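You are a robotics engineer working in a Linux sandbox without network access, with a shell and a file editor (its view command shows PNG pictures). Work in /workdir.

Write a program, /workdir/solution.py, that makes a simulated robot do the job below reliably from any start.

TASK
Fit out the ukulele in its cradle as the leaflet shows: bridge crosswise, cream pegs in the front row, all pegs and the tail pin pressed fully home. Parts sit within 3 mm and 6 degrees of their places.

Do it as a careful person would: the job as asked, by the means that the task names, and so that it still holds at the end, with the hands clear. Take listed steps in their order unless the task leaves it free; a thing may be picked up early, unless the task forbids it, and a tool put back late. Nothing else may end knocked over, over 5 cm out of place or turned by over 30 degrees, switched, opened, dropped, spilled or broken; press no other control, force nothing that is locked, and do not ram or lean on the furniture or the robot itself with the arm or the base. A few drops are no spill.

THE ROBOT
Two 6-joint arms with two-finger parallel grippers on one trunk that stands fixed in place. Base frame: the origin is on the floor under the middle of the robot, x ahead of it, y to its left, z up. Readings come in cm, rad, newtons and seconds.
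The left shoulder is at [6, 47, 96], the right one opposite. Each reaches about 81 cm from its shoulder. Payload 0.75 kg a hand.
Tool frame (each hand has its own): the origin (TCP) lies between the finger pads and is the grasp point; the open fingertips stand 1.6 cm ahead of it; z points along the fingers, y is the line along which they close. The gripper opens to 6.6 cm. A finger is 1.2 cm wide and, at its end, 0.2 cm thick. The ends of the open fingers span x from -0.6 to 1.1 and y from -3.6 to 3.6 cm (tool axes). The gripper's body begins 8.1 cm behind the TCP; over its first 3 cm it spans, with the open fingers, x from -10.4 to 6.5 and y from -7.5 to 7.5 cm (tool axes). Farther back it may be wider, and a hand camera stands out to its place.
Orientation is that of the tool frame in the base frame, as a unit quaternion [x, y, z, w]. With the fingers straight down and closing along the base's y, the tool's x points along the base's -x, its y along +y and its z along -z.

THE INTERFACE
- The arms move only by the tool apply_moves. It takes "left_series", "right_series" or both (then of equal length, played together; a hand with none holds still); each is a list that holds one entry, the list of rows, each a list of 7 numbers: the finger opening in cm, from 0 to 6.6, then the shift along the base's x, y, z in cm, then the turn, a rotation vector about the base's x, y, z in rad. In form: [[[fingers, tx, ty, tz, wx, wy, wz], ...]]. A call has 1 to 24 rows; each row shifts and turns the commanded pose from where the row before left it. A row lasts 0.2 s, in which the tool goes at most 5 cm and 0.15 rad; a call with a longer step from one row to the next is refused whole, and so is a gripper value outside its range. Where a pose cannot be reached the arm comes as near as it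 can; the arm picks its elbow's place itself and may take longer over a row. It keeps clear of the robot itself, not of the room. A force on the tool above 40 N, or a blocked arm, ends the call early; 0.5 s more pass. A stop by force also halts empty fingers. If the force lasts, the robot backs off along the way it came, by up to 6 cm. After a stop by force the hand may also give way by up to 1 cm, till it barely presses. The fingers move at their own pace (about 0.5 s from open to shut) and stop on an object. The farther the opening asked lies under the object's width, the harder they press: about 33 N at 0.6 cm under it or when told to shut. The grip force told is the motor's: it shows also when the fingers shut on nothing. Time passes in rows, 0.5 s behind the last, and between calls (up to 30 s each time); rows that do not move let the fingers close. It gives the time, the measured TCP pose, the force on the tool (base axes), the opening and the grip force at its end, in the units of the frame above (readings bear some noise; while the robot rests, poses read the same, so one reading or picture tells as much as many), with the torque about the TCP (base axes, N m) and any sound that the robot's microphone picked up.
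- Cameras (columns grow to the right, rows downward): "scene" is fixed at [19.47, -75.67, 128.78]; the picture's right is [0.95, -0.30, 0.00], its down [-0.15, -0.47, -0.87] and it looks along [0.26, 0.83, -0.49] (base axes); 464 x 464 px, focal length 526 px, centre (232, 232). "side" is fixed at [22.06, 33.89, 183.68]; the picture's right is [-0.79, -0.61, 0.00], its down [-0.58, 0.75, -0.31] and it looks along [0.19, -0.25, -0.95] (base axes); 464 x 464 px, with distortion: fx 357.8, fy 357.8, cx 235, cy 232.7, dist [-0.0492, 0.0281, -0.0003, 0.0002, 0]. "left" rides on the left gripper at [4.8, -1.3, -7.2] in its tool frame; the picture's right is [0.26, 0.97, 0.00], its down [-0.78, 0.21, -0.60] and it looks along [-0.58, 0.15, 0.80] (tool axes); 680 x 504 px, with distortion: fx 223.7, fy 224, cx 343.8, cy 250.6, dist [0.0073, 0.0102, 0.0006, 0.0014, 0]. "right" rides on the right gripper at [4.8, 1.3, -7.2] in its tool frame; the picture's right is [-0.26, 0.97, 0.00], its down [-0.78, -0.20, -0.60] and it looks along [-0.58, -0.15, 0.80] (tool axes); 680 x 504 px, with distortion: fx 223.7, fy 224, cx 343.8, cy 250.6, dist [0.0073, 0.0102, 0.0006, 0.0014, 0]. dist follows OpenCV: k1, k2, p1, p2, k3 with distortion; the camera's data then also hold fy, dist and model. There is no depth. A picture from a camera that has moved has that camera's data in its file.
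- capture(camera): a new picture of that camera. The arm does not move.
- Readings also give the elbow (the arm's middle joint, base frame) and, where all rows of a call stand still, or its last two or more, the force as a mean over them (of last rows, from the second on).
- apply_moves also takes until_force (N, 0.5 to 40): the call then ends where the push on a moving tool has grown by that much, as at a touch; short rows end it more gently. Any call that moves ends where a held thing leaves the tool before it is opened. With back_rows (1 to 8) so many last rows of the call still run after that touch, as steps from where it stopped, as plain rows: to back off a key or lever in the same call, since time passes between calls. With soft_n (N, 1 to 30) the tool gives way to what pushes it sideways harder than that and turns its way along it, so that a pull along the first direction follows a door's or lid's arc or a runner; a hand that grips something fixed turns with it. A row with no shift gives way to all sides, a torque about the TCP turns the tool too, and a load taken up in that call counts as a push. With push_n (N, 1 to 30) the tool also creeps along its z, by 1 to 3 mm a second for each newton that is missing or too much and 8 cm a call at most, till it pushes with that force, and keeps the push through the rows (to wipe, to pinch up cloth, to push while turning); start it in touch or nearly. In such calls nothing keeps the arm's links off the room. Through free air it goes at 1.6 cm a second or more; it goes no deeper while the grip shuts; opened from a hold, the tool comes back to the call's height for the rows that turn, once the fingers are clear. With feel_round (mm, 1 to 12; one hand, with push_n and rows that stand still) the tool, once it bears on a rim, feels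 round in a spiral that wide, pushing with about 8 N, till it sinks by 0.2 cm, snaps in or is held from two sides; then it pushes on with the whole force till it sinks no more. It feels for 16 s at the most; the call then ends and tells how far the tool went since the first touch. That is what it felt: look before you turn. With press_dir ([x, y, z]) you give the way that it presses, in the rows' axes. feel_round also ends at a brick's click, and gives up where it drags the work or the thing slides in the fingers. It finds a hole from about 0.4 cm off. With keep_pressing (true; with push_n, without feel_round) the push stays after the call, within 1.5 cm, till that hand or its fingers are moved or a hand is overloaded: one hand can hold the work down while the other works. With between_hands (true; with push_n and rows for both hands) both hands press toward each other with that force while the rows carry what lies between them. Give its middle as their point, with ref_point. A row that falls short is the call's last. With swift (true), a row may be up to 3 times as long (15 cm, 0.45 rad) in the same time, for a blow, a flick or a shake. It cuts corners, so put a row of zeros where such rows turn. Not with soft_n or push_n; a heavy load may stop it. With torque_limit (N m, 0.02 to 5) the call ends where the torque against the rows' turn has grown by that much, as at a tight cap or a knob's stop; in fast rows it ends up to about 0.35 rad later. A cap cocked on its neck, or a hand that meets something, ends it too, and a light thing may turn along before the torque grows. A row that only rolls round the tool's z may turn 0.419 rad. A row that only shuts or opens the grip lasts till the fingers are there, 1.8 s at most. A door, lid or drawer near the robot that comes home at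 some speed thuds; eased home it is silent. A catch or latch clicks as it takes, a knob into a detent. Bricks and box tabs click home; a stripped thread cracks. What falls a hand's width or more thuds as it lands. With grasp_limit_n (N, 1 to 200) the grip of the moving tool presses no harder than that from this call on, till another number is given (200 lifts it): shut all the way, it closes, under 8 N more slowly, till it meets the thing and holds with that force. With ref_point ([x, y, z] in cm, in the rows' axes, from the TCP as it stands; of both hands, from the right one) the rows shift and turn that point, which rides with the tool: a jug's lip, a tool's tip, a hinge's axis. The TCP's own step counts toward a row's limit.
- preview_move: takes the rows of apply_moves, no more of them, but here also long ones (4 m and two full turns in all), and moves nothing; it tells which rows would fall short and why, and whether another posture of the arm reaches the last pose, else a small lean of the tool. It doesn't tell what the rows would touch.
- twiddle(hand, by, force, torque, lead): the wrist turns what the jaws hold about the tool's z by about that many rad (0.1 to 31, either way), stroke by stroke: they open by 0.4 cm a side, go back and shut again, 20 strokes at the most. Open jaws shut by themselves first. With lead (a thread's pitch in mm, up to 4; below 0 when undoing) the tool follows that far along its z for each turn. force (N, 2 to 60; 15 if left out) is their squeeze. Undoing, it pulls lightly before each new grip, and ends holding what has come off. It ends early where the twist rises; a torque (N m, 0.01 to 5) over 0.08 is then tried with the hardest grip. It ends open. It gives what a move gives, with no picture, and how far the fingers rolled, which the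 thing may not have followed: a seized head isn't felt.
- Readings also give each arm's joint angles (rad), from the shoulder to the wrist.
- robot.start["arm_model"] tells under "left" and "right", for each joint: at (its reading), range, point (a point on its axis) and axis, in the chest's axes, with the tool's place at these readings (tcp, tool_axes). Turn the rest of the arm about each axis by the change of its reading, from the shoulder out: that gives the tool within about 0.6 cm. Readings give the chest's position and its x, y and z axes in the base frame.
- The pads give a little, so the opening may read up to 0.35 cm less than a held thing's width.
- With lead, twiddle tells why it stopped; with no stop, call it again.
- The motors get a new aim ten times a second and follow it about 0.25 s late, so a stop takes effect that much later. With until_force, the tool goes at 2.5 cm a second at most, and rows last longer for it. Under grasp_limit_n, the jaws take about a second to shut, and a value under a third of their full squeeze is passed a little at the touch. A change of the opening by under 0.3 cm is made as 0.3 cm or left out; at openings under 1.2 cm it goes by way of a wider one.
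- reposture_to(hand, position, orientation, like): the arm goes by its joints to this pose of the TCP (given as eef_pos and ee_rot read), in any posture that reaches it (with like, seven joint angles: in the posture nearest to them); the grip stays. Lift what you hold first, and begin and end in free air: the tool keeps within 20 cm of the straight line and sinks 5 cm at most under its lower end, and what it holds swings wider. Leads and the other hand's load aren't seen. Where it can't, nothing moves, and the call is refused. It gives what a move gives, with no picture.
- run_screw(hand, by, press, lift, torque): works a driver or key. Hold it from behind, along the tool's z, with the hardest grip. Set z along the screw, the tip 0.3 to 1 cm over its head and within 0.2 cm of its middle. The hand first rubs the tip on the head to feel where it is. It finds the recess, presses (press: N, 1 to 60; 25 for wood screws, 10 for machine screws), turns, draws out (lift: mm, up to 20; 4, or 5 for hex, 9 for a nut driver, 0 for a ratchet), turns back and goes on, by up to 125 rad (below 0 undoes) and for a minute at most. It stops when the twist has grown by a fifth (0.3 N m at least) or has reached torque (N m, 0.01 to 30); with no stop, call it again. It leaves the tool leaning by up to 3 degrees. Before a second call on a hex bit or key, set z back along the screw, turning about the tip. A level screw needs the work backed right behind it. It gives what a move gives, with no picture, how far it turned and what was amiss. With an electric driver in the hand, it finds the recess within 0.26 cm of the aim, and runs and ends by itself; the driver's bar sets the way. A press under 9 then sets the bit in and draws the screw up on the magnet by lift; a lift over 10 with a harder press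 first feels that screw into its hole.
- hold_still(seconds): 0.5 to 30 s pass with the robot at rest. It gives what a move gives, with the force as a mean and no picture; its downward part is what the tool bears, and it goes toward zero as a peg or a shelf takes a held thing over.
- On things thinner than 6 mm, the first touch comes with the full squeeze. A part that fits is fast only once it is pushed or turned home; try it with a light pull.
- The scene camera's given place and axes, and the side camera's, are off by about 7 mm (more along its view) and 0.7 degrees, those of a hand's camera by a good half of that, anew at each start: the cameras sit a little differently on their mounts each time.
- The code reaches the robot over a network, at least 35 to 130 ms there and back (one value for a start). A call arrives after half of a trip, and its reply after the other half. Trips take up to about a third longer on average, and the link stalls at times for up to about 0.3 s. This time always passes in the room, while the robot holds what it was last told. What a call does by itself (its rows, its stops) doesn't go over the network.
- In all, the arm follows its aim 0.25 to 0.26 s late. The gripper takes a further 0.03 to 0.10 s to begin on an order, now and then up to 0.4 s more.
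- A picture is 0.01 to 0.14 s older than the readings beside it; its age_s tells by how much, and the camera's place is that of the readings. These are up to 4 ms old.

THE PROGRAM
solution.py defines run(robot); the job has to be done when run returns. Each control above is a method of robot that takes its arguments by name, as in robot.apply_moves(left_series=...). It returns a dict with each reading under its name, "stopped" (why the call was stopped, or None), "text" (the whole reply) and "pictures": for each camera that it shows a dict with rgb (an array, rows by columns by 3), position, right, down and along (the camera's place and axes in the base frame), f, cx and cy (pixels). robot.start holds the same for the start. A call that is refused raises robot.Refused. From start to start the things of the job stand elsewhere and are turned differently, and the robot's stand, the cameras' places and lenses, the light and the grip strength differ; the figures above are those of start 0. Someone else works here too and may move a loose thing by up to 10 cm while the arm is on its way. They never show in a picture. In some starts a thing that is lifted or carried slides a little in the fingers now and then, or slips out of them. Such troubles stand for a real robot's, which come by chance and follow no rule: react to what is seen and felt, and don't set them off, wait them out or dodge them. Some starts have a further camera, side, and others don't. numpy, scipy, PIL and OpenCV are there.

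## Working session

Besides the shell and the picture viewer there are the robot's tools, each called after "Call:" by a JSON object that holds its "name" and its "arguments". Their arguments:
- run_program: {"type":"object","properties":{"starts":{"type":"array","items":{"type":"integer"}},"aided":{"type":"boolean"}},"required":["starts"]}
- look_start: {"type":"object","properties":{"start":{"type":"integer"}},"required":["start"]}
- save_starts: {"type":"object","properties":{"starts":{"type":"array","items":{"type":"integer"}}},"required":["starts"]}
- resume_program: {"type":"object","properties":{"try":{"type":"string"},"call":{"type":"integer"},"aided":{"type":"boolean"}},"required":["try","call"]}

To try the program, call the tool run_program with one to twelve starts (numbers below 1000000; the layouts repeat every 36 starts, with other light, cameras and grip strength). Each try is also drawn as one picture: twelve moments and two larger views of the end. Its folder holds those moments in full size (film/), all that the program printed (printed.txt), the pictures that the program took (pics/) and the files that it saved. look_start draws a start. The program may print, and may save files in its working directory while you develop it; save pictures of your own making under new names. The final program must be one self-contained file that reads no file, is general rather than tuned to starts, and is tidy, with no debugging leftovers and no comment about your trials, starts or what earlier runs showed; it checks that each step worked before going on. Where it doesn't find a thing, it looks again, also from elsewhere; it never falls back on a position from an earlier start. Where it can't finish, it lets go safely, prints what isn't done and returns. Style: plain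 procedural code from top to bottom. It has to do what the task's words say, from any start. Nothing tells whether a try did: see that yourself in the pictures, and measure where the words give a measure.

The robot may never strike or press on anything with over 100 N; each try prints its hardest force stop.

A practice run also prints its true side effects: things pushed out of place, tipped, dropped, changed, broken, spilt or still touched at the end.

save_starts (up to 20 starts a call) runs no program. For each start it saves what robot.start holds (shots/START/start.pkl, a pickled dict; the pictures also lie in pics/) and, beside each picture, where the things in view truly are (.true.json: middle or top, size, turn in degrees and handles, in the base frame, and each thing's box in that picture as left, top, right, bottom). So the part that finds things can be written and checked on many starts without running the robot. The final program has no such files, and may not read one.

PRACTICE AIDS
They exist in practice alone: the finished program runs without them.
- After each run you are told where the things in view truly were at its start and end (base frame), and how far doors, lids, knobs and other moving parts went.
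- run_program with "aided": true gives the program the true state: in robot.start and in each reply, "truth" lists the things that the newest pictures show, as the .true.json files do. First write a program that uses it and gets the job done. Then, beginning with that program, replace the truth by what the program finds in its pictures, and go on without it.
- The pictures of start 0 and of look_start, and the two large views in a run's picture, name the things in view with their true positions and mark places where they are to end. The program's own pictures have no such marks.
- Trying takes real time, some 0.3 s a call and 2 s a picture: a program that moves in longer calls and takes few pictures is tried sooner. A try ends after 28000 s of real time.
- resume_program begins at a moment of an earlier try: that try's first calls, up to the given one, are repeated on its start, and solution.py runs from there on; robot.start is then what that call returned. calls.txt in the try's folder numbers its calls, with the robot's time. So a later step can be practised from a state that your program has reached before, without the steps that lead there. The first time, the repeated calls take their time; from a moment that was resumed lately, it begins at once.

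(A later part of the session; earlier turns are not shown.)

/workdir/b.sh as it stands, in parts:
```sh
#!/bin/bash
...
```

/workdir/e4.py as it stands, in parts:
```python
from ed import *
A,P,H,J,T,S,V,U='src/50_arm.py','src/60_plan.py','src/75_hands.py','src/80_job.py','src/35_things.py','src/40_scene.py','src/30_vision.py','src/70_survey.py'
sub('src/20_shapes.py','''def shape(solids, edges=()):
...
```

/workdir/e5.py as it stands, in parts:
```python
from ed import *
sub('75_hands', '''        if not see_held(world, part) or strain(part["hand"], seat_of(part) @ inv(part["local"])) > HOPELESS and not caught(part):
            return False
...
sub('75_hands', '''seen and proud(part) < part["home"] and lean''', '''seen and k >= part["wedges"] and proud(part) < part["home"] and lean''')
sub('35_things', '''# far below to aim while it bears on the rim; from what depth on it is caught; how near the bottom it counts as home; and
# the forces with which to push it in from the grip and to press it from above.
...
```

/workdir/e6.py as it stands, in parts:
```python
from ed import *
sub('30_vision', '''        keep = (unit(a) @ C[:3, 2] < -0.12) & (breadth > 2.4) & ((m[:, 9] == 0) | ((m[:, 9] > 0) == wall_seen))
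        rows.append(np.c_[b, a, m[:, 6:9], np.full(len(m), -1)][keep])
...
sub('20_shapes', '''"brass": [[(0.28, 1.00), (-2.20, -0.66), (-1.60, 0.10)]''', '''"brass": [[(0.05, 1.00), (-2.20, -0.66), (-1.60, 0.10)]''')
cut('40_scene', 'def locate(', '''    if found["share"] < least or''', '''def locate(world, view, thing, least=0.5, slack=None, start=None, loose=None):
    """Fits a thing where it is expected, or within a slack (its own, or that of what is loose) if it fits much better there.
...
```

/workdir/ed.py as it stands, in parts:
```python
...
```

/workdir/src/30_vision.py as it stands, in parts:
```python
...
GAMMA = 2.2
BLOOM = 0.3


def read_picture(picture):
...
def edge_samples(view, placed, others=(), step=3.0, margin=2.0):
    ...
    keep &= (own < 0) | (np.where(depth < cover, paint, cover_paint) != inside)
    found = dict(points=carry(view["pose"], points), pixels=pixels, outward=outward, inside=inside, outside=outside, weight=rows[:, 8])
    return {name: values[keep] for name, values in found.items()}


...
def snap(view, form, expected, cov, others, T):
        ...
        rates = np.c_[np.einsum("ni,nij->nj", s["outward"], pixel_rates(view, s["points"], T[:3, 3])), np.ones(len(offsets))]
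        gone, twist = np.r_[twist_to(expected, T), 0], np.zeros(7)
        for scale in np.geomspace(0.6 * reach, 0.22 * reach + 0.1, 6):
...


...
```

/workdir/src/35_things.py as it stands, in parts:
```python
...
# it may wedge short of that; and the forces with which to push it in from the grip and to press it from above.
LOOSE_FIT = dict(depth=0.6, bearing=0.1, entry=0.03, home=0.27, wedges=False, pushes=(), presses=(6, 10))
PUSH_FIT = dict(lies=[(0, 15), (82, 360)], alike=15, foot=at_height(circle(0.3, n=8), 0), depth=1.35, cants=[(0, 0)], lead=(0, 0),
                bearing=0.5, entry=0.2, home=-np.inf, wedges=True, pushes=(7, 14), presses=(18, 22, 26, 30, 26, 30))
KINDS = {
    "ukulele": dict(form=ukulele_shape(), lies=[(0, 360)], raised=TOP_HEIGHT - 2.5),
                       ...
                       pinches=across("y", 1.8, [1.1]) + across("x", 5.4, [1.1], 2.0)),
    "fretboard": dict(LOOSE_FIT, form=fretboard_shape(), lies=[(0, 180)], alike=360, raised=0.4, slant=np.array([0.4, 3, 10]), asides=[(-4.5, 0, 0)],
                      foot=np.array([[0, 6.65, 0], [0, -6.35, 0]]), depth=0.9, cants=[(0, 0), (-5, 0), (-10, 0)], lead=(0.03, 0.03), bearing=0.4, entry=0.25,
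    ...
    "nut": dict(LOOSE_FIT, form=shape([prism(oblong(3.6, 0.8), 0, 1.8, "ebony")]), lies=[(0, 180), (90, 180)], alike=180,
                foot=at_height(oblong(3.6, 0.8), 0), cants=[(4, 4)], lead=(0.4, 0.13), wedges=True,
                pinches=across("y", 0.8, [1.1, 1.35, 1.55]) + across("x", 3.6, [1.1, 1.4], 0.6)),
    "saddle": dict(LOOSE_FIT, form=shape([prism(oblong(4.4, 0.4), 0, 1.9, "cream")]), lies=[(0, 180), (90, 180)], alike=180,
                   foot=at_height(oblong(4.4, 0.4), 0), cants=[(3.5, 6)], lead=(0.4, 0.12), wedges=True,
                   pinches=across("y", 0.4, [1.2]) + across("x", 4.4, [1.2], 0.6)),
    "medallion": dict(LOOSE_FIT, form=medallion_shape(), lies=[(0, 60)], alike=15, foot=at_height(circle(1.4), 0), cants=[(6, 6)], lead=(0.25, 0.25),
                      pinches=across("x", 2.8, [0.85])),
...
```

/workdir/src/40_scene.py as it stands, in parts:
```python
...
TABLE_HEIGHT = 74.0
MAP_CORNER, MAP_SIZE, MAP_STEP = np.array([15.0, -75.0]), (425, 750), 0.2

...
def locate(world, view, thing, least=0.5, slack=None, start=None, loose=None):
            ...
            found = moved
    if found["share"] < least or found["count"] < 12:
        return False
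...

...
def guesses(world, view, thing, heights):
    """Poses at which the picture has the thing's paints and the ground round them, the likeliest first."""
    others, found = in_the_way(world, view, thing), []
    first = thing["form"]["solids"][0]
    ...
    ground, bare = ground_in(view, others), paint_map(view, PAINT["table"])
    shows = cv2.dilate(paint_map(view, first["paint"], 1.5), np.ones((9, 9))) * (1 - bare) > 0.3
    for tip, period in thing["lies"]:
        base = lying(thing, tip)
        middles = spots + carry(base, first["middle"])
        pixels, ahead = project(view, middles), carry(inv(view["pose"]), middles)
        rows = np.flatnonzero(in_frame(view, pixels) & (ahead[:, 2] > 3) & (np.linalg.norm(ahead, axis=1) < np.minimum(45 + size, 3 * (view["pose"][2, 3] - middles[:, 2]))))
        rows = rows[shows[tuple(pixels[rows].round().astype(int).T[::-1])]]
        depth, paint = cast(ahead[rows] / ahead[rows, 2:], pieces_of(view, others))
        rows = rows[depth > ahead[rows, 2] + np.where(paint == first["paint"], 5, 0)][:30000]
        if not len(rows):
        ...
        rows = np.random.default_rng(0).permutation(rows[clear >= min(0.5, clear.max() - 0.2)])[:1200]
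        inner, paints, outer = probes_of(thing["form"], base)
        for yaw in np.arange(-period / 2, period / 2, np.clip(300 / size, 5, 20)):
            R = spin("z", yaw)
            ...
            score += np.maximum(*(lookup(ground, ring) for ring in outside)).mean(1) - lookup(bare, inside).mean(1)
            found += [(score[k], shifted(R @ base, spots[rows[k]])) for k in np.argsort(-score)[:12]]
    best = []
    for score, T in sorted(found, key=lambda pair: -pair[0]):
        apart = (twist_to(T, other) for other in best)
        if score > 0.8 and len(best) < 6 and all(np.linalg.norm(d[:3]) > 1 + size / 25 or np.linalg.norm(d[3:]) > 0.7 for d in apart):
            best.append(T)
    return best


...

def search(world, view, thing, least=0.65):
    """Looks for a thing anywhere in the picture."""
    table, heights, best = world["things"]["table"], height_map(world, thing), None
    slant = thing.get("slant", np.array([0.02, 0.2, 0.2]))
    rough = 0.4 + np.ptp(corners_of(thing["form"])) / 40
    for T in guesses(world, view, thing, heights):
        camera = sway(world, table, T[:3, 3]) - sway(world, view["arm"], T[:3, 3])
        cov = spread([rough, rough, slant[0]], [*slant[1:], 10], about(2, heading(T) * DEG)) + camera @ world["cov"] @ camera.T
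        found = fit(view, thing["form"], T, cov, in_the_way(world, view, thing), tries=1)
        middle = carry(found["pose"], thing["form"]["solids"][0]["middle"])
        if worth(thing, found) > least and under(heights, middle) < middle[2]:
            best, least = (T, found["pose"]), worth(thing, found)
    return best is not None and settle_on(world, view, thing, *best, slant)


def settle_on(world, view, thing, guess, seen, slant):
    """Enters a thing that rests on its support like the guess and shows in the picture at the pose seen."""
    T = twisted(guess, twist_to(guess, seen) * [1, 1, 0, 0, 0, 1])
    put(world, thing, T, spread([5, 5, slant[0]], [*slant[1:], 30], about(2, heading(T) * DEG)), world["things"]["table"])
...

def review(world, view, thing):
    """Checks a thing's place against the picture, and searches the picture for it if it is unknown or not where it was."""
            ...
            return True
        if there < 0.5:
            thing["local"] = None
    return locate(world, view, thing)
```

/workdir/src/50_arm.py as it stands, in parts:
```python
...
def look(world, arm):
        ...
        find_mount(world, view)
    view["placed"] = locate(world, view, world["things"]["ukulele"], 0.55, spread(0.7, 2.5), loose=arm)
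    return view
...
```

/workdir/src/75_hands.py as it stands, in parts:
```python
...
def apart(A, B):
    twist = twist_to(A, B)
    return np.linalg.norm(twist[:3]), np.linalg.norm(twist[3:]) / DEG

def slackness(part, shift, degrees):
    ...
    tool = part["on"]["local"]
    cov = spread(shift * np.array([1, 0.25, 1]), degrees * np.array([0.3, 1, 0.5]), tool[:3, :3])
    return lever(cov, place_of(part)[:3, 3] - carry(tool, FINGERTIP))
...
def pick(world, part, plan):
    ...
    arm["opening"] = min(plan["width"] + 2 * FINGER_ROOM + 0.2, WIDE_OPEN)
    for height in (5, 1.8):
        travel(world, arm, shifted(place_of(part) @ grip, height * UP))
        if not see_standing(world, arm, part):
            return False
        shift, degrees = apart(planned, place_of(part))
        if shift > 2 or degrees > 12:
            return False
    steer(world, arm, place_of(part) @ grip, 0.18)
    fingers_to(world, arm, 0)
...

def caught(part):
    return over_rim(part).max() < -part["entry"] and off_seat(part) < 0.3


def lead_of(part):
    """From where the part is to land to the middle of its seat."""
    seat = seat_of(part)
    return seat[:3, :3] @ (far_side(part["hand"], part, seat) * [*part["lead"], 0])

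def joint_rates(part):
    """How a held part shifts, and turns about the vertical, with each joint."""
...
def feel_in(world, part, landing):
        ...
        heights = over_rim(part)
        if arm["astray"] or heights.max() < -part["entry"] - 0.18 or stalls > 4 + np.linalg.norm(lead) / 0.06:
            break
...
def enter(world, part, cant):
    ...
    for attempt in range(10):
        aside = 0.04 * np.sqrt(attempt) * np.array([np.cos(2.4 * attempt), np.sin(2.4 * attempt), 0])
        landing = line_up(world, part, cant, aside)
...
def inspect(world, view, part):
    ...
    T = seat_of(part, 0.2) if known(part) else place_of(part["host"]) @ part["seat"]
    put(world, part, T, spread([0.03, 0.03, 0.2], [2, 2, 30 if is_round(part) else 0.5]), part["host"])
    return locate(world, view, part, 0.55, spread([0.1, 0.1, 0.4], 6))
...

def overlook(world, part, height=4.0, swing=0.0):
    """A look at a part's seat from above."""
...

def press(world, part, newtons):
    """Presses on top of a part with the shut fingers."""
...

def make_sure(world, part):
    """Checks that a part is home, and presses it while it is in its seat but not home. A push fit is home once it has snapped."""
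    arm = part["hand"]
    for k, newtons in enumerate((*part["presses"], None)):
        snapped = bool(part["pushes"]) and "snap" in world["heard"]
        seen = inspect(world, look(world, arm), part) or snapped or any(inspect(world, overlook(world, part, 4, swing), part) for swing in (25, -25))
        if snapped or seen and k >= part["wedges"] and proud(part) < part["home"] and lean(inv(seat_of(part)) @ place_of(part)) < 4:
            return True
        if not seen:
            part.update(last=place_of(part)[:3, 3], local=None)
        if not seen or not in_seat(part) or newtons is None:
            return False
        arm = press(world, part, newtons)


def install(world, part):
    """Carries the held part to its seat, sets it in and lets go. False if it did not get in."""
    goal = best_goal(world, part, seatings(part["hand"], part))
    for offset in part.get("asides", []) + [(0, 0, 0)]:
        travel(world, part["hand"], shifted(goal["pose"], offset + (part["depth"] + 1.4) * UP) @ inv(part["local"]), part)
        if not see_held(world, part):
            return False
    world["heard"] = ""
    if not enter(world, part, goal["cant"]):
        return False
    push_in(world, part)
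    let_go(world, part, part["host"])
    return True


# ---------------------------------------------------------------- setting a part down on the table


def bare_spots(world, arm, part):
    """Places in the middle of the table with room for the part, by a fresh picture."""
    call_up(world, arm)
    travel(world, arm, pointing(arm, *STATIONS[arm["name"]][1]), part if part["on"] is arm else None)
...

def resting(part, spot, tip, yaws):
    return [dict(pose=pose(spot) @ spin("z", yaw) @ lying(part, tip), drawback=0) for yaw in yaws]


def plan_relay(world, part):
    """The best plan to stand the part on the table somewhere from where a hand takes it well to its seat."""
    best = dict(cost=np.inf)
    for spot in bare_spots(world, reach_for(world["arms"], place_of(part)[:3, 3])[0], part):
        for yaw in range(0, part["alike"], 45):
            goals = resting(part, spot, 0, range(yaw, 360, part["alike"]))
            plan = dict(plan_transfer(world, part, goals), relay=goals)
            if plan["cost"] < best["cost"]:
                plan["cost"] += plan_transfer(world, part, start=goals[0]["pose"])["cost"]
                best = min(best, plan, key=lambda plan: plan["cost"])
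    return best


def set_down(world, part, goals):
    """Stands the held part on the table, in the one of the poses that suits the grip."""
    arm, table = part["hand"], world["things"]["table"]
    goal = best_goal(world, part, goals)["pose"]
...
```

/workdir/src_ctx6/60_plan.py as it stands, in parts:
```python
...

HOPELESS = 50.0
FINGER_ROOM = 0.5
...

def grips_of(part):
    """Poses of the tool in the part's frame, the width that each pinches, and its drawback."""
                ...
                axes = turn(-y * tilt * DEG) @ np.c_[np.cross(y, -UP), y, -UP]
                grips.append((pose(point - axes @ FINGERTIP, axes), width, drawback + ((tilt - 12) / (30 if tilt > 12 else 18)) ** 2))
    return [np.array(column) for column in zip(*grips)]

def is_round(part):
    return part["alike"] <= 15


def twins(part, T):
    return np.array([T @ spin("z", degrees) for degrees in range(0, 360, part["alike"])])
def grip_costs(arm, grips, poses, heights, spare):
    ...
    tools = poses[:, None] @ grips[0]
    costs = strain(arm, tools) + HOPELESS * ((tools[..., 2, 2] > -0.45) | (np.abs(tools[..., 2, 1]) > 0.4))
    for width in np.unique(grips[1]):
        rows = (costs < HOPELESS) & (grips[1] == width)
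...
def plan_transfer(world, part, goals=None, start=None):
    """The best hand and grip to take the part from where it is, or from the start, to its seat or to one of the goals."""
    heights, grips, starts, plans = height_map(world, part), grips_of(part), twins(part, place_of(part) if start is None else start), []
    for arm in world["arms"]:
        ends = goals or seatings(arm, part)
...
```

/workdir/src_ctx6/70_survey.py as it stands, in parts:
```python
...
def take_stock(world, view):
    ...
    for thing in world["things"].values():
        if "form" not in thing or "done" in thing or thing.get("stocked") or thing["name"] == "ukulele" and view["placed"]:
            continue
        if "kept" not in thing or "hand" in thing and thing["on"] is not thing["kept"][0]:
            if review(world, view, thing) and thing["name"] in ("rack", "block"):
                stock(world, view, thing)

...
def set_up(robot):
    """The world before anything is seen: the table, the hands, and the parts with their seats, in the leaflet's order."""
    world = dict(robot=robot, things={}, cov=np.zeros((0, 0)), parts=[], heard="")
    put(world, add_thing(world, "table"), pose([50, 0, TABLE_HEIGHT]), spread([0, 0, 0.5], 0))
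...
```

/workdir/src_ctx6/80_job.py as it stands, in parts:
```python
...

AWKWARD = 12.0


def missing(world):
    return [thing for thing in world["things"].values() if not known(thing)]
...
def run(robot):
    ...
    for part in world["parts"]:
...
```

View /workdir/v/a.png

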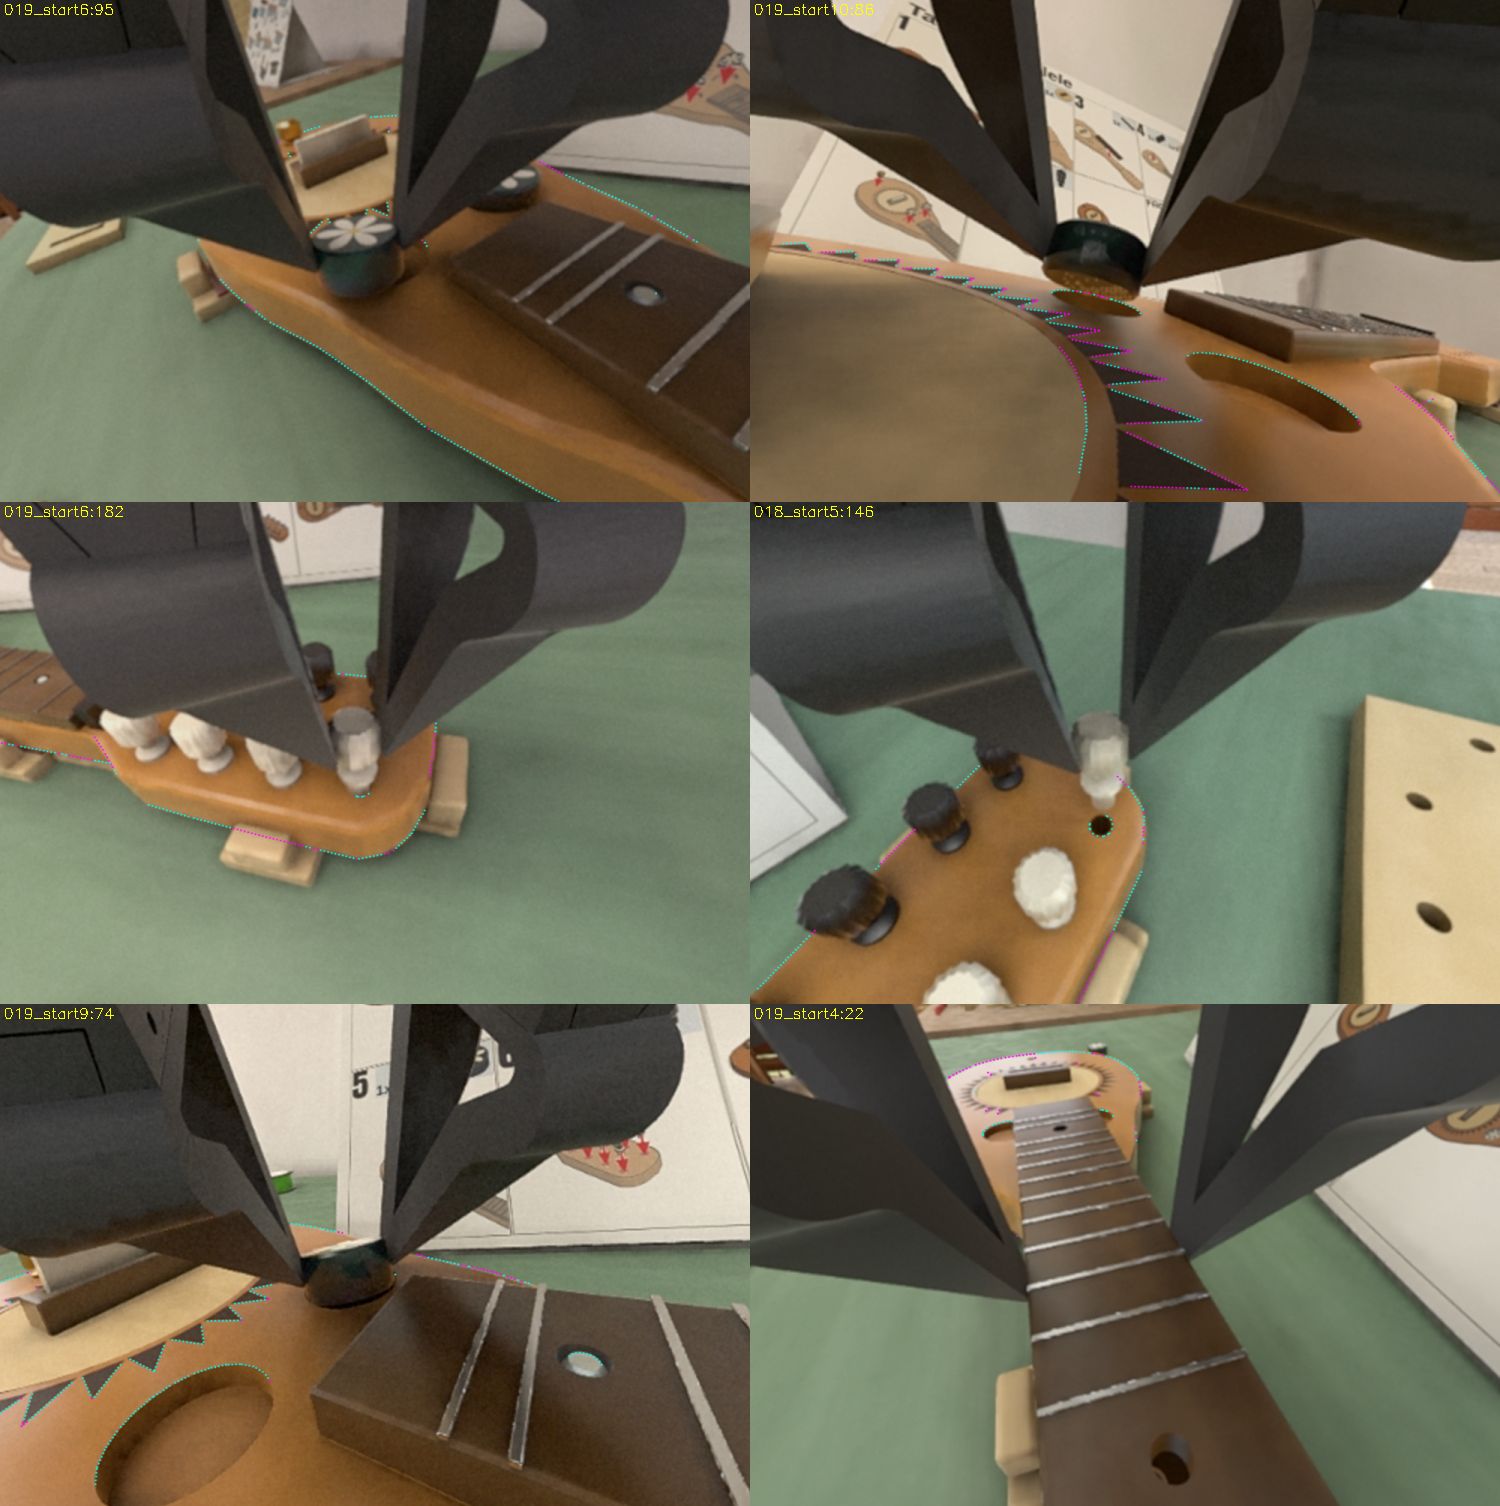

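```bash
cd /workdir; cat t5.py; cat pk.py; python3 pk.py medallion 18 19 | cut -c1-200
```

```text
from eng import *
def world_from_truth(st):
    start=pickle.load(open(f'shots/{st}/start.pkl','rb')); world=set_up(Fake(start)); th=world['things']; TR=truth(st)
    pin=[t for t in TR if 'pin' in t['name']]; sad=[t for t in TR if 'saddle' in t['name']]
    c=np.array(pin[0]['centre'][:2])+[16.25,39.8] if pin else np.array(sad[0]['centre'][:2])+[17,-39.2]
    P=lambda n,T,on=None: put(world,th[n],T,spread(.1,.1),on or th['table'])
    P('ukulele',pose([c[0],c[1]+18.25,77.8])); P('rack',pose([c[0]-16.25,c[1]-29.8,74])); P('block',pose([c[0]-17,c[1]+36.2,74]))
    for p in world['parts']:
        if 'kept' in p: P(p['name'],place_of(p['kept'][0])@p['kept'][1],p['kept'][0])
    k=0
    for t in TR:
        for n in('soundboard','fretboard','nut','medallion'):
            if n in t['name']:
                T=shifted(spin('z',t['yaw']+90),t['centre'][:2]+[74])
                if n=='fretboard': T=T@spin('y',-t['tilt']); T[:3,3]=np.array(t['centre'])-0.45*T[:3,2]
                if n=='medallion':
                    k+=1; n+=f' {k}'
                    if k>2: continue
                P(n,T)
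    return world
if __name__=='__main__':
  for st in map(int,sys.argv[1:]):
    world=world_from_truth(st); s=f'{st}: '; t0=time.time()
    for p in world['parts']:
        seat=place_of(p['host'])@p['seat']
        if known(p):
            pl=plan_transfer(world,p); T=pl['goal']@pl['grip']
            s+=f"{p['name'][:3]} {pl['arm']['name'][0]}{pl['cost']:.1f}/{np.arcsin(-T[2,0])/DEG:.0f}{'' if len(set(x[2] for x in p['pinches']))<2 else 'w%.1f'%pl['width']}  "
        put(world,p,seat,spread(.1,.1),p['host'])
    print(s,'%.1f'%(time.time()-t0))
import sys,glob,re
kind=sys.argv[1]
for d in sorted(sum((glob.glob('runs/%03d_start*'%int(r)) for r in sys.argv[2:]),[])):
    cur=None; out=[]; lastH=''
    for l in open(d+'/log.txt'):
        w=l.split()
        if w[1]=='pick':
            cur=kind in l and l.strip().endswith('False') and ' True ' in l
            if cur: m=re.search(r'(left|right) cost (\S+) w (\S+) tilt (\S+)',l); out.append('@%s %s c%.0f w%s t%.0f:'%(w[0],m[1][0],float(m[2]),m[3],float(m[4]))); n=0
        elif cur and w[1]=='line_up': n+=1
        elif cur and w[1]=='see_held': lastH=' '.join(w[2:11])
        elif cur and w[1]=='enter': out.append('%d %s [%s]'%(n,w[-2][0],lastH))
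    print(d[5:],' '.join(out))
018_start0 @68 l c1 w2.8 t29: 1 T [-0.01 -0.00 h -0.52 -0.20 r -0.2 +6.4 +0.0] @75 l c0 w2.8 t14: 1 T [-0.14 +0.06 h -0.55 -0.26 r -0.1 +6.0 +0.1]
018_start29 @71 l c2 w2.8 t34: 1 T [-0.02 -0.02 h -0.50 -0.21 r +0.2 +6.0 +0.1] @78 l c0 w2.8 t19: 1 T [+0.04 +0.04 h -0.53 -0.19 r -0.4 +7.0 +0.2]
018_start5 @64 r c2 w2.8 t39: 1 T [+0.04 -0.03 h -0.46 -0.16 r +0.2 +6.2 +0.2] @71 l c1 w2.8 t29: 2 T [+0.25 -0.02 h -0.36 -0.11 r -0.3 +5.1 +0.1]
018_start8 @90 l c1 w2.8 t29: 1 T [-0.09 -0.03 h -0.47 -0.15 r -0.2 +6.6 -0.0] @100 l c1 w2.8 t14: 1 T [-0.03 -0.01 h -0.46 -0.15 r -0.6 +6.4 +0.2]
019_start1 @212 l c1 w2.8 t29: 1 T [-0.07 +0.01 h -0.47 -0.20 r -0.0 +5.7 +0.1] @219 l c0 w2.8 t14: 3 T [+0.02 +0.01 h -0.51 -0.15 r -0.5 +7.5 +0.1]
019_start10 @70 l c3 w2.8 t44: 7 F [+0.42 -0.18 h +1.68 +1.83 r -2.4 +1.8 +0.0] @97 l c4 w2.8 t44: 1 T [-0.04 -0.11 h -0.52 -0.26 r +0.2 +5.3 -0.1] @104 l c1 w2.8 t29: 1 T [-0.03 +0.01 h -0.53 -0.24 r
019_start11 @162 r c2 w2.8 t39: 2 T [-0.09 +0.03 h -0.55 -0.26 r +0.1 +5.9 +0.1] @171 l c1 w2.8 t29: 1 T [+0.04 +0.06 h -0.58 -0.26 r -0.0 +6.5 +0.2]
019_start2 @101 l c1 w2.8 t24: 1 T [-0.06 -0.01 h -0.47 -0.18 r +0.1 +5.9 +0.1] @108 l c0 w2.8 t14: 1 T [-0.05 +0.03 h -0.48 -0.18 r -0.1 +6.2 +0.2]
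019_start4 @83 l c4 w2.8 t44: 1 F [+0.45 -0.00 h -0.14 +0.41 r +0.1 -11.4 -0.5] @92 l c4 w2.8 t44: 1 T [+0.11 -0.03 h -0.40 -0.19 r -0.1 +4.3 -0.1] @99 r c1 w2.8 t29: 1 T [+0.01 +0.00 h -0.57 -0.31 r 
019_start6 @87 l c4 w2.8 t44: 1 T [+0.06 -0.08 h -0.52 -0.21 r +0.4 +6.4 +0.1] @94 r c1 w2.8 t29: 1 F [-1.96 -0.10 h +1.11 +1.38 r +0.3 +5.6 -0.1] @108 r c1 w2.8 t24: 1 T [-0.04 +0.02 h -0.46 -0.37 r 
019_start7 @75 l c4 w2.8 t44: 1 T [-0.13 -0.04 h -0.36 -0.12 r -0.0 +4.9 +0.1] @82 l c2 w2.8 t29: 2 T [+0.04 -0.04 h -0.53 -0.24 r -0.0 +6.0 +0.1]
019_start9 @71 r c3 w2.8 t39: 1 T [+0.28 +0.01 h -0.39 -0.13 r -0.1 +5.2 -0.1] @78 l c2 w2.8 t34: 1 T [-0.02 +0.03 h -0.54 -0.21 r -0.1 +6.7 -0.1]
```

```bash
cd /workdir; cp -r src src_ctx7; cat > e7.py <<'E'
from ed import *
# vision: near edges are allowed for the shape's own error
sub('30_vision','BLOOM = 0.3\n','BLOOM = 0.3\nSHAPE_ERROR = 0.03\n')
sub('30_vision','''    found = dict(points=carry(view["pose"], points), pixels=pixels, outward=outward, inside=inside, outside=outside, weight=rows[:, 8])''',
'''    found = dict(points=carry(view["pose"], points), pixels=pixels, outward=outward, inside=inside, outside=outside, weight=rows[:, 8],
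                 error=np.clip(SHAPE_ERROR * view["focal"][0] / points[:, 2], 1, 2))''')
sub('30_vision','''        gone, twist = np.r_[''','''        offsets, rates = offsets / s["error"], rates / s["error"][:, None]
        gone, twist = np.r_[''')
# scene
sub('40_scene','''    if found["share"] < least or found["count"] < 12:''','''    if found["share"] < least - 0.1 * (found["count"] > 150) or found["count"] < 12:''')
sub('40_scene','''def review(world''','''def vacated(view, thing):
    """Whether the picture shows the bare table where the thing should be."""
    middles = carry(place_of(thing), [piece["middle"] for piece in thing["form"]["solids"]])
    return lookup(paint_map(view, PAINT["table"], 1.5), project(view, middles)[None]).mean() > 0.5


def review(world''')
sub('40_scene','''        if there < 0.5:
            thing["local"] = None''','''        if there < 0.5 and known(thing) and vacated(view, thing):
            thing["local"] = None''')
sub('50_arm','''    view["placed"] = locate(''','''    arm["placed"] = locate(''')
sub('70_survey','''        if "form" not in thing or "done" in thing or thing.get("stocked") or thing["name"] == "ukulele" and view["placed"]:
            continue
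        if "kept" not in thing or "hand" in thing and thing["on"] is not thing["kept"][0]:
            if review(world, view, thing) and thing["name"] in ("rack", "block"):
                stock(world, view, thing)''','''        if "form" not in thing or "done" in thing or thing.get("stocked") or thing["name"] == "ukulele" and view["arm"]["placed"]:
            continue
        if thing["name"] in ("rack", "block"):
            if search(world, view, thing):
                stock(world, view, thing)
        elif "kept" not in thing or "hand" in thing and thing["on"] is not thing["kept"][0]:
            review(world, view, thing)''')
sub('60_plan','''drawback + ((tilt - 12) / (30 if tilt > 12 else 18)) ** 2))''','''drawback + ((tilt - 12) / (30 if tilt > 12 else 18)) ** 2 + (max(tilt - 35, 0) / 12) ** 2))''')
# hands
sub('75_hands','''    cov = spread(shift * np.array([1, 0.25, 1]), degrees * np.array([0.3, 1, 0.5]), tool[:3, :3])''',
'''    cov = spread([shift, min(shift / 4, 0.03), shift], [min(degrees / 3, 2.5), degrees, min(degrees / 2, 4)], tool[:3, :3])''')
sub('75_hands','''    for height in (5, 1.8):
        travel(world, arm, shifted(place_of(part) @ grip, height * UP))
        if not see_standing(world, arm, part):
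            return False
        shift, degrees = apart(planned, place_of(part))
        if shift > 2 or degrees > 12:
            return False
''','''    seen = False
    for height in (5, 1.8):
        travel(world, arm, shifted(place_of(part) @ grip, height * UP))
        seen |= see_standing(world, arm, part)
        if not known(part) or np.any(apart(planned, place_of(part)) > [2, 12]):
            return False
    if not seen:
        part.update(on=None, local=None)
        return False
''')
sub('75_hands','''    return np.linalg.norm(twist[:3]), np.linalg.norm(twist[3:]) / DEG''','''    return np.array([np.linalg.norm(twist[:3]), np.linalg.norm(twist[3:]) / DEG])''')
cut('75_hands','def caught(part)','def lead_of(part)')
sub('75_hands','''def joint_rates(part)''','''def caught(part):
    """Whether the whole foot is under the rim. One that shows below the bottom, or short of the middle, is that much higher."""
    heights, short = over_rim(part), (seat_of(part) - place_of(part))[:3, 3] @ unit(lead_of(part))
    return heights.max() + max(-part["depth"] - heights.min(), 0) + max(short, 0) / 2 < -part["entry"] and off_seat(part) < 0.3


def joint_rates(part)''')
sub('75_hands','-part["entry"] - 0.18','-part["entry"] - 0.16')
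sub('75_hands','aside = 0.04 * np.sqrt','aside = 0.05 * np.sqrt')
sub('75_hands','''spread([0.03, 0.03, 0.2], [2, 2, 30 if is_round(part) else 0.5]), part["host"])''','''spread([0.03, 0.03, 0.2], [2, part.get("rocks", 2), 30 if is_round(part) else 0.5]), part["host"])''')
cut('75_hands','def overlook(','def press(','''def overlook(world, part, roll):
    """A slanting look at a part's seat, with the hand rolled by that many degrees."""
    top = carry(place_of(part["host"]) @ part["seat"], corners_of(part["form"])[:, 2].max() * UP)
    arm, tool = reach_for(world["arms"], top + 4 * UP)
    tool = tool @ spin("z", roll)
    call_up(world, arm)
    arm["opening"] = WIDE_OPEN
    travel(world, arm, shifted(tool, 3.5 * tool[:3, 0] * [1, 1, 0]))
    return look(world, arm)


''')
cut('75_hands','def make_sure(','    world["heard"] = ""','''def make_sure(world, part):
    """Checks that a part is home, and presses it while it is in its seat but not home. A push fit is home once it has snapped."""
    arm = part["hand"]
    for newtons in (*part["presses"], None):
        snapped = bool(part["pushes"]) and "snap" in world["heard"]
        seen = inspect(world, look(world, arm), part)
        if "rocks" in part or not (seen or snapped):
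            seen = any(inspect(world, overlook(world, part, roll), part) for roll in (80, -80, 40, -40, 0))
        if snapped or seen and proud(part) < part["home"] and lean(inv(seat_of(part)) @ place_of(part)) < 4:
            return True
        if not seen:
            part.update(last=place_of(part)[:3, 3], local=None)
        if not seen or not in_seat(part) or newtons is None:
            return False
        arm = press(world, part, newtons)


def approach(world, part, goal):
    """Brings the held part over the goal, by way of a place from which the hand is placed against the ukulele."""
    arm, over = part["hand"], shifted(goal, (part["depth"] + 1.4) * UP)
    for offset in (part.get("lookout", (0, 0, 4)), (-4.5, 0, 4), (-7, 0, 9)):
        travel(world, arm, shifted(over, offset) @ inv(part["local"]), part)
        if not see_held(world, part):
            return False
        if arm["placed"]:
            break
    travel(world, arm, over @ inv(part["local"]), part)
    return see_held(world, part)


def install(world, part):
    """Carries the held part to its seat, sets it in and lets go. False if it did not get in."""
    goal = best_goal(world, part, seatings(part["hand"], part))
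    if not approach(world, part, goal["pose"]):
        return False
''')
sub('35_things','entry=0.03, home=0.27, wedges=False,','entry=0.06, home=0.27,')
sub('35_things','home=-np.inf, wedges=True,','home=-np.inf,')
sub('35_things','lead=(0.4, 0.13), wedges=True','lead=(0.4, 0.13), rocks=5')
sub('35_things','lead=(0.4, 0.12), wedges=True','lead=(0.4, 0.12), rocks=5')
sub('35_things','asides=[(-4.5, 0, 0)]','lookout=(-4.5, 0, 0)')
sub('ws.py',"v.update(arm=arm,placed=True)","arm['placed']=True; v.update(arm=arm)")
E
python3 e7.py; grep -n "placed" src/*.py | grep -v "in placed\|placed = \|placed\[" | head -20; python3 t26.py 019_start6:95 019_start10:86 019_start10:88 019_start6:182 018_start5:146 019_start9:74 019_start4:22; python3 t5.py 0 4 6 10 15 27 29
```

```text
src/30_vision.py:99:def pieces_of(view, placed):
src/30_vision.py:104:def edge_samples(view, placed, others=(), step=3.0, margin=2.0):
src/30_vision.py:105:    """Points along the edges of the placed shapes that the camera sees past each other and the other shapes."""
src/30_vision.py:142:    pieces, strangers = pieces_of(view, placed), pieces_of(view, others)
src/40_scene.py:103:    placed, ukulele = around_it(world, *but), world["things"]["ukulele"]
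src/50_arm.py:159:    """A picture of the hand's camera, by which the hand is placed against the ukulele if that shows."""
src/50_arm.py:169:    arm["placed"] = locate(world, view, world["things"]["ukulele"], 0.55, spread(0.7, 2.5), loose=arm)
src/70_survey.py:49:        if "form" not in thing or "done" in thing or thing.get("stocked") or thing["name"] == "ukulele" and view["arm"]["placed"]:
src/75_hands.py:280:    """Brings the held part over the goal, by way of a place from which the hand is placed against the ukulele."""
src/75_hands.py:286:        if arm["placed"]:
019_start6:95 old 0.43/188 new 0.82/183
019_start10:86 old 0.43/305 new 0.33/279
019_start10:88 old 0.45/361 new 0.59/313
019_start6:182 old 0.52/124 new 0.59/130
018_start5:146 old 0.40/77 new 0.70/98
019_start9:74 old 0.53/341 new 0.75/344
019_start4:22 old 0.44/48 new 0.55/47
0: sou l0.1/13w1.8  fre l10.2/34  nut l167.4/1w0.8  sad l1.9/11w0.4  tai r169.4/5  med l1.2/29  med l0.2/14  bla r0.4/30  bla r0.2/25  bla r0.1/20  bla r0.1/20  cre r0.1/20  cre r0.0/15  cre r0.0/10  cre r0.0/10   2.3
4: sou l1.4/28w1.8  fre r0.1/15  nut r22.7/46w3.6  sad l1.8/31w0.4  tai r167.3/5  med l4.9/39  med l0.9/29  bla r0.0/10  bla r0.0/10  bla r0.1/10  bla r0.1/10  cre r0.1/10  cre r0.2/10  cre r0.2/10  cre r0.3/10   2.8
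6: sou l0.9/23w1.8  fre r0.1/20  nut r0.3/6w0.8  sad l1.8/31w0.4  tai r167.3/5  med l4.9/44  med r0.9/24  bla r0.0/10  bla r0.0/10  bla r0.1/10  bla r0.1/10  cre r0.1/10  cre r0.2/10  cre r0.2/10  cre r0.3/10   2.8
10: sou l0.6/28w1.8  fre r0.1/15  nut l168.8/6w0.8  sad l1.8/31w0.4  tai r167.3/5  med l4.9/39  med l1.0/29  bla r0.0/10  bla r0.0/10  bla r0.1/10  bla r0.1/10  cre r0.1/10  cre r0.2/10  cre r0.2/10  cre r0.3/10   2.8
15: sou l1.6/28w1.8  fre r0.4/5  nut r0.3/6w0.8  sad l1.9/31w0.4  tai r7.8/50  med r0.2/19  med l1.2/29  bla r0.2/10  bla r0.2/10  bla r0.2/10  bla r0.2/10  cre r0.4/10  cre r0.4/10  cre r0.5/10  cre r0.5/10   3.1
27: sou l0.2/18w1.8  fre r6.2/25  nut l168.0/6w0.8  sad l3.6/16w0.4  tai r168.8/5  med l1.8/34  med l0.7/24  bla r0.2/20  bla r0.1/20  bla r0.0/15  bla r0.0/15  cre r0.0/15  cre r0.0/10  cre r0.0/10  cre r0.1/10   2.5
29: sou l0.1/18w1.8  fre r0.6/25  nut l168.2/1w0.8  sad l1.7/24w4.4  tai r167.9/5  med l1.5/34  med l0.6/19  bla r0.0/10  bla r0.0/10  bla r0.0/10  bla r0.1/10  cre r0.1/10  cre r0.1/10  cre r0.2/10  cre r0.2/10   2.9
```

```bash
cd /workdir; cat > e8.py <<'E'
from ed import *
sub('35_things','PUSH_FIT = dict(lies=[(0, 15), (82, 360)],','PUSH_FIT = dict(lies=[(0, 15), (83, 360), (180, 15)],')
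sub('35_things','form=medallion_shape(), lies=[(0, 60)],','form=medallion_shape(), lies=[(0, 60), (90, 360), (180, 15)],')
# search
sub('40_scene','''    shows = cv2.dilate(paint_map(view, first["paint"], 1.5), np.ones((9, 9))) * (1 - bare) > 0.3
    for tip, period in thing["lies"]:
        base = lying(thing, tip)
''','''    for tip, period in thing["lies"]:
        base, paint = lying(thing, tip), thing["form"]["solids"][-1 if tip else 0]["paint"]
        shows = cv2.dilate(paint_map(view, paint, 1.5), np.ones((9, 9))) * (1 - bare) > 0.3
''')
sub('40_scene','''        depth, paint = cast(ahead[rows] / ahead[rows, 2:], pieces_of(view, others))
        rows = rows[depth > ahead[rows, 2] + np.where(paint == first["paint"], 5, 0)][:30000]''',
'''        depth, cover = cast(ahead[rows] / ahead[rows, 2:], pieces_of(view, others))
        rows = rows[depth > ahead[rows, 2] + np.where(cover == paint, 5, 0)][:30000]''')
sub('40_scene','''            found += [(score[k], shifted(R @ base, spots[rows[k]])) for k in np.argsort(-score)[:12]]
    best = []
    for score, T in sorted(found, key=lambda pair: -pair[0]):
        apart = (twist_to(T, other) for other in best)
        if score > 0.8 and len(best) < 6 and all(np.linalg.norm(d[:3]) > 1 + size / 25 or np.linalg.norm(d[3:]) > 0.7 for d in apart):
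            best.append(T)
    return best
''','''            found += [(score[k], shifted(R @ base, spots[rows[k]])) for k in np.argsort(-score)[:12]]
        for score, T in sorted(found, key=lambda pair: -pair[0]):
            apart = (twist_to(T, other) for other in best)
            if score > 0.8 and len(best) < most and all(np.linalg.norm(d[:3]) > 1 + size / 25 or np.linalg.norm(d[3:]) > 0.7 for d in apart):
                best.append(T)
    return best
''')
sub('40_scene','others, found = in_the_way(world, view, thing), []','others, best = in_the_way(world, view, thing), []')
sub('40_scene','''        inner, paints, outer = probes_of(thing["form"], base)
''','''        (inner, paints, outer), found, most = probes_of(thing["form"], base), [], len(best) + 5
''')
sub('40_scene','''round them, the likeliest first.''','''round them, the likeliest few for each way it can lie.''')
sub('40_scene','''    for tip, period in thing["lies"]:
''','''    for tip, period in thing["lies"][:None if world["begun"] else 1]:
''')
cut('40_scene','def search(','def settle_on(','''def search(world, view, thing, least=0.65):
    """Looks for a thing anywhere in the picture: resting flat, or, if that fits much worse, leaning on something."""
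    table, heights, best = world["things"]["table"], height_map(world, thing), None
    rough, tried = 0.4 + np.ptp(corners_of(thing["form"])) / 40, guesses(world, view, thing, heights)
    for leaning in (False, True)[:1 + (world["begun"] and "hand" in thing)]:
        for T in tried if least < 0.9 else ():
            slant = LEANING if leaning else thing.get("slant", TUMBLED if 45 < lean(T) < 135 and is_round(thing) else LEVEL)
            camera = sway(world, table, T[:3, 3]) - sway(world, view["arm"], T[:3, 3])
            cov = spread([rough, rough, slant[0]], [*slant[1:], 10], about(2, heading(T) * DEG)) + camera @ world["cov"] @ camera.T
            found = fit(view, thing["form"], T, cov, in_the_way(world, view, thing), tries=1)
            middle = carry(found["pose"], thing["form"]["solids"][0]["middle"])
            if worth(thing, found) > least and under(heights, middle) < middle[2]:
                best, least = (T, found["pose"], slant), worth(thing, found)
        least += 0.12
    return best is not None and settle_on(world, view, thing, *best)


''')
sub('40_scene','MAP_CORNER, MAP_SIZE,','''# By how much a thing's height (cm) and its turns about x and y (degrees) may differ from those of a way it can lie.
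LEVEL, TUMBLED, LEANING = (0.02, 0.2, 0.2), (0.15, 5, 20), (0.5, 16, 16)
MAP_CORNER, MAP_SIZE,''')
sub('35_things','slant=np.array([0.4, 3, 10])','slant=(0.4, 3, 10)')
sub('70_survey','parts=[], heard="")','parts=[], heard="", begun=False)')
sub('80_job','''    for part in world["parts"]:
        part["done"] = part''','''    world["begun"] = True
    for part in world["parts"]:
        part["done"] = part''')
# grips
cut('60_plan','def grips_of(','def is_round(','''def grips_of(part, tumbled):
    """Poses of the tool in the part's frame, the width that each pinches, and its drawback. From the side the fingers reach past the middle."""
    grips = []
    for point, closing, width, drawback in part["pinches"]:
        for y in (closing, -closing):
            for tilt in range(-180, 180, 5) if tumbled else range(-60, 61, 5):
                axes, past = turn(-y * tilt * DEG) @ np.c_[np.cross(y, -UP), y, -UP], 0.4 * np.clip(abs(tilt) / 45 - 1, 0, 1) * is_round(part)
                grips += [(pose(point - axes @ (FINGERTIP - depth * UP), axes), width, drawback + 8 * (past - depth)) for depth in {0, past}]
    return [np.array(column) for column in zip(*grips)]


''')
cut('60_plan','def is_round(','def twins(')
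sub('35_things','''presses=(18, 22, 26, 30, 26, 30))
KINDS''','''presses=(18, 22, 26, 30, 26, 30))
KINDS''')
open('/workdir/src/35_things.py','a').write('''def is_round(part):
    return part["alike"] <= 15


''')
sub('60_plan','''    costs = strain(arm, tools) + HOPELESS * ((tools[..., 2, 2] > -0.45) | (np.abs(tools[..., 2, 1]) > 0.4))
''','''    tilt, skewed = np.arcsin(np.clip(-tools[..., 2, 0], -1, 1)) / DEG, np.abs(tools[..., 2, 1])
    excess = [(tilt - 12) / 42, (12 - tilt) / 25, (tilt - 35) / 17, (skewed - 0.12) / 0.1]
    costs = strain(arm, tools) + sum(np.maximum(e, 0) ** 2 for e in excess) + HOPELESS * ((tools[..., 2, 2] > -0.45) | (skewed > 0.4))
''')
sub('60_plan','''    heights, grips, starts, plans = height_map(world, part), grips_of(part), twins(part, place_of(part) if start is None else start), []
''','''    heights, starts, plans = height_map(world, part), twins(part, place_of(part) if start is None else start), []
    grips = grips_of(part, lean(starts[0]) > 45)
''')
cut('75_hands','def resting(','def set_down(','''def resting(part, spot, tip, yaws):
    return [dict(pose=pose(spot) @ spin("z", yaw) @ lying(part, tip), drawback=0) for yaw in yaws]


def plan_relay(world, part):
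    """The best plan to stand the part on the table where a hand takes it well to its seat, or else to lay it where it can be stood up."""
    spots, best = bare_spots(world, reach_for(world["arms"], place_of(part)[:3, 3])[0], part), dict(cost=np.inf)
    for tip, period in part["lies"][:1 + (lean(place_of(part)) > 45)]:
        for spot in spots[:4 if tip else None] if best["cost"] > 1.5 * AWKWARD else ():
            for yaw in range(0, period if tip else part["alike"], 45):
                goals = resting(part, spot, tip, range(yaw, 360, period if tip else part["alike"]))
                plan = dict(plan_transfer(world, part, goals), relay=goals)
                if plan["cost"] < best["cost"]:
                    stood = resting(part, spot, 0, range(0, 360, 15)) if tip else None
                    plan["cost"] += plan_transfer(world, part, stood, goals[0]["pose"])["cost"] + AWKWARD / 2 * bool(tip)
                    best = min(best, plan, key=lambda plan: plan["cost"])
    return best


''')
cut('80_job','AWKWARD = 12.0','def missing(','\n')
sub('60_plan','HOPELESS = 50.0','AWKWARD, HOPELESS = 12.0, 50.0')
E
python3 e8.py; tail -c 400 src/35_things.py; head -8 src/80_job.py; python3 t5.py 0 4 15
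```

```text
lead=(0.25, 0.25),
                      pinches=across("x", 2.8, [0.85])),
    "tail pin": dict(PUSH_FIT, form=pin_shape(), pinches=across("x", 1.8, [2.2])),
    "cream peg": dict(PUSH_FIT, form=peg_shape("cream"), pinches=across("x", 1.6, [2.75])),
    "black peg": dict(PUSH_FIT, form=peg_shape("ebony"), pinches=across("x", 1.6, [2.75])),
}


def is_round(part):
    return part["alike"] <= 15


# ---------------------------------------------------------------- the job


def missing(world):
    return [thing for thing in world["things"].values() if not known(thing)]


def find(world, part):
0: sou l0.0/13w1.8  fre l14.0/34  nut l167.5/1w0.8  sad l1.9/11w0.4  tai r169.4/5  med l1.1/29  med l0.2/14  bla r0.4/30  bla r0.2/25  bla r0.1/20  bla r0.1/20  cre r0.1/20  cre r0.0/15  cre r0.0/10  cre r0.0/10   3.0
4: sou l1.4/28w1.8  fre r0.1/15  nut r22.2/46w3.6  sad l1.8/31w0.4  tai r167.3/5  med l4.4/39  med l0.8/29  bla r0.0/10  bla r0.0/10  bla r0.1/10  bla r0.1/10  cre r0.1/10  cre r0.2/10  cre r0.2/10  cre r0.3/10   3.6
15: sou l1.6/28w1.8  fre r1.6/5  nut r0.3/11w0.8  sad l1.8/31w0.4  tai r8.0/50  med r0.1/19  med l1.0/29  bla r0.2/10  bla r0.2/10  bla r0.2/10  bla r0.2/10  cre r0.4/10  cre r0.4/10  cre r0.5/10  cre r0.5/10   3.9
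```

```bash
cd /workdir; python3 - <<'E'
from ed import *
sub('60_plan','(skewed - 0.12) / 0.1]','(skewed - 0.12) / 0.2]')
E
cat > dev/drop.py <<'E'

# forced drops: each listed part is let fall at its first lift
BUDGET.update(looks=420, wall=3300)
ONLY = ["nut", "tail pin", "medallion 1", "black peg 1", "black peg 2", "black peg 4", "cream peg 1", "cream peg 2", "cream peg 4"]
PICKING, DROPPED, DICE = [], set(), np.random.default_rng(int(time.time() * 1000) % 100000)
_pick2, _move2, _fit_part2 = pick, move, fit_part
def pick(world, part, plan):
    PICKING[:] = [part]
    try: return _pick2(world, part, plan)
    finally: PICKING.clear()
def move(world, arm, *goals, **k):
    r = _move2(world, arm, *goals, **k)
    if PICKING and k.get("free") is False and PICKING[0]["name"] not in DROPPED and held(PICKING[0]):
        DROPPED.add(PICKING[0]["name"]); a = DICE.uniform(0, 7)
        _move2(world, arm, twisted(arm["local"], np.r_[0.8 * np.cos(a), 0.8 * np.sin(a), 0, DICE.normal(0, 0.15, 2), 0]), pace=1.0, free=False)
        fingers_to(world, arm, 5); fingers_to(world, arm, 0); say("DROP", PICKING[0]["name"])
    return r
def fit_part(world, part):
    return _fit_part2(world, part) if part["name"] in ONLY else False
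E
./b.sh dev/hooks.py dev/drop.py
```

```text
(no output)
```

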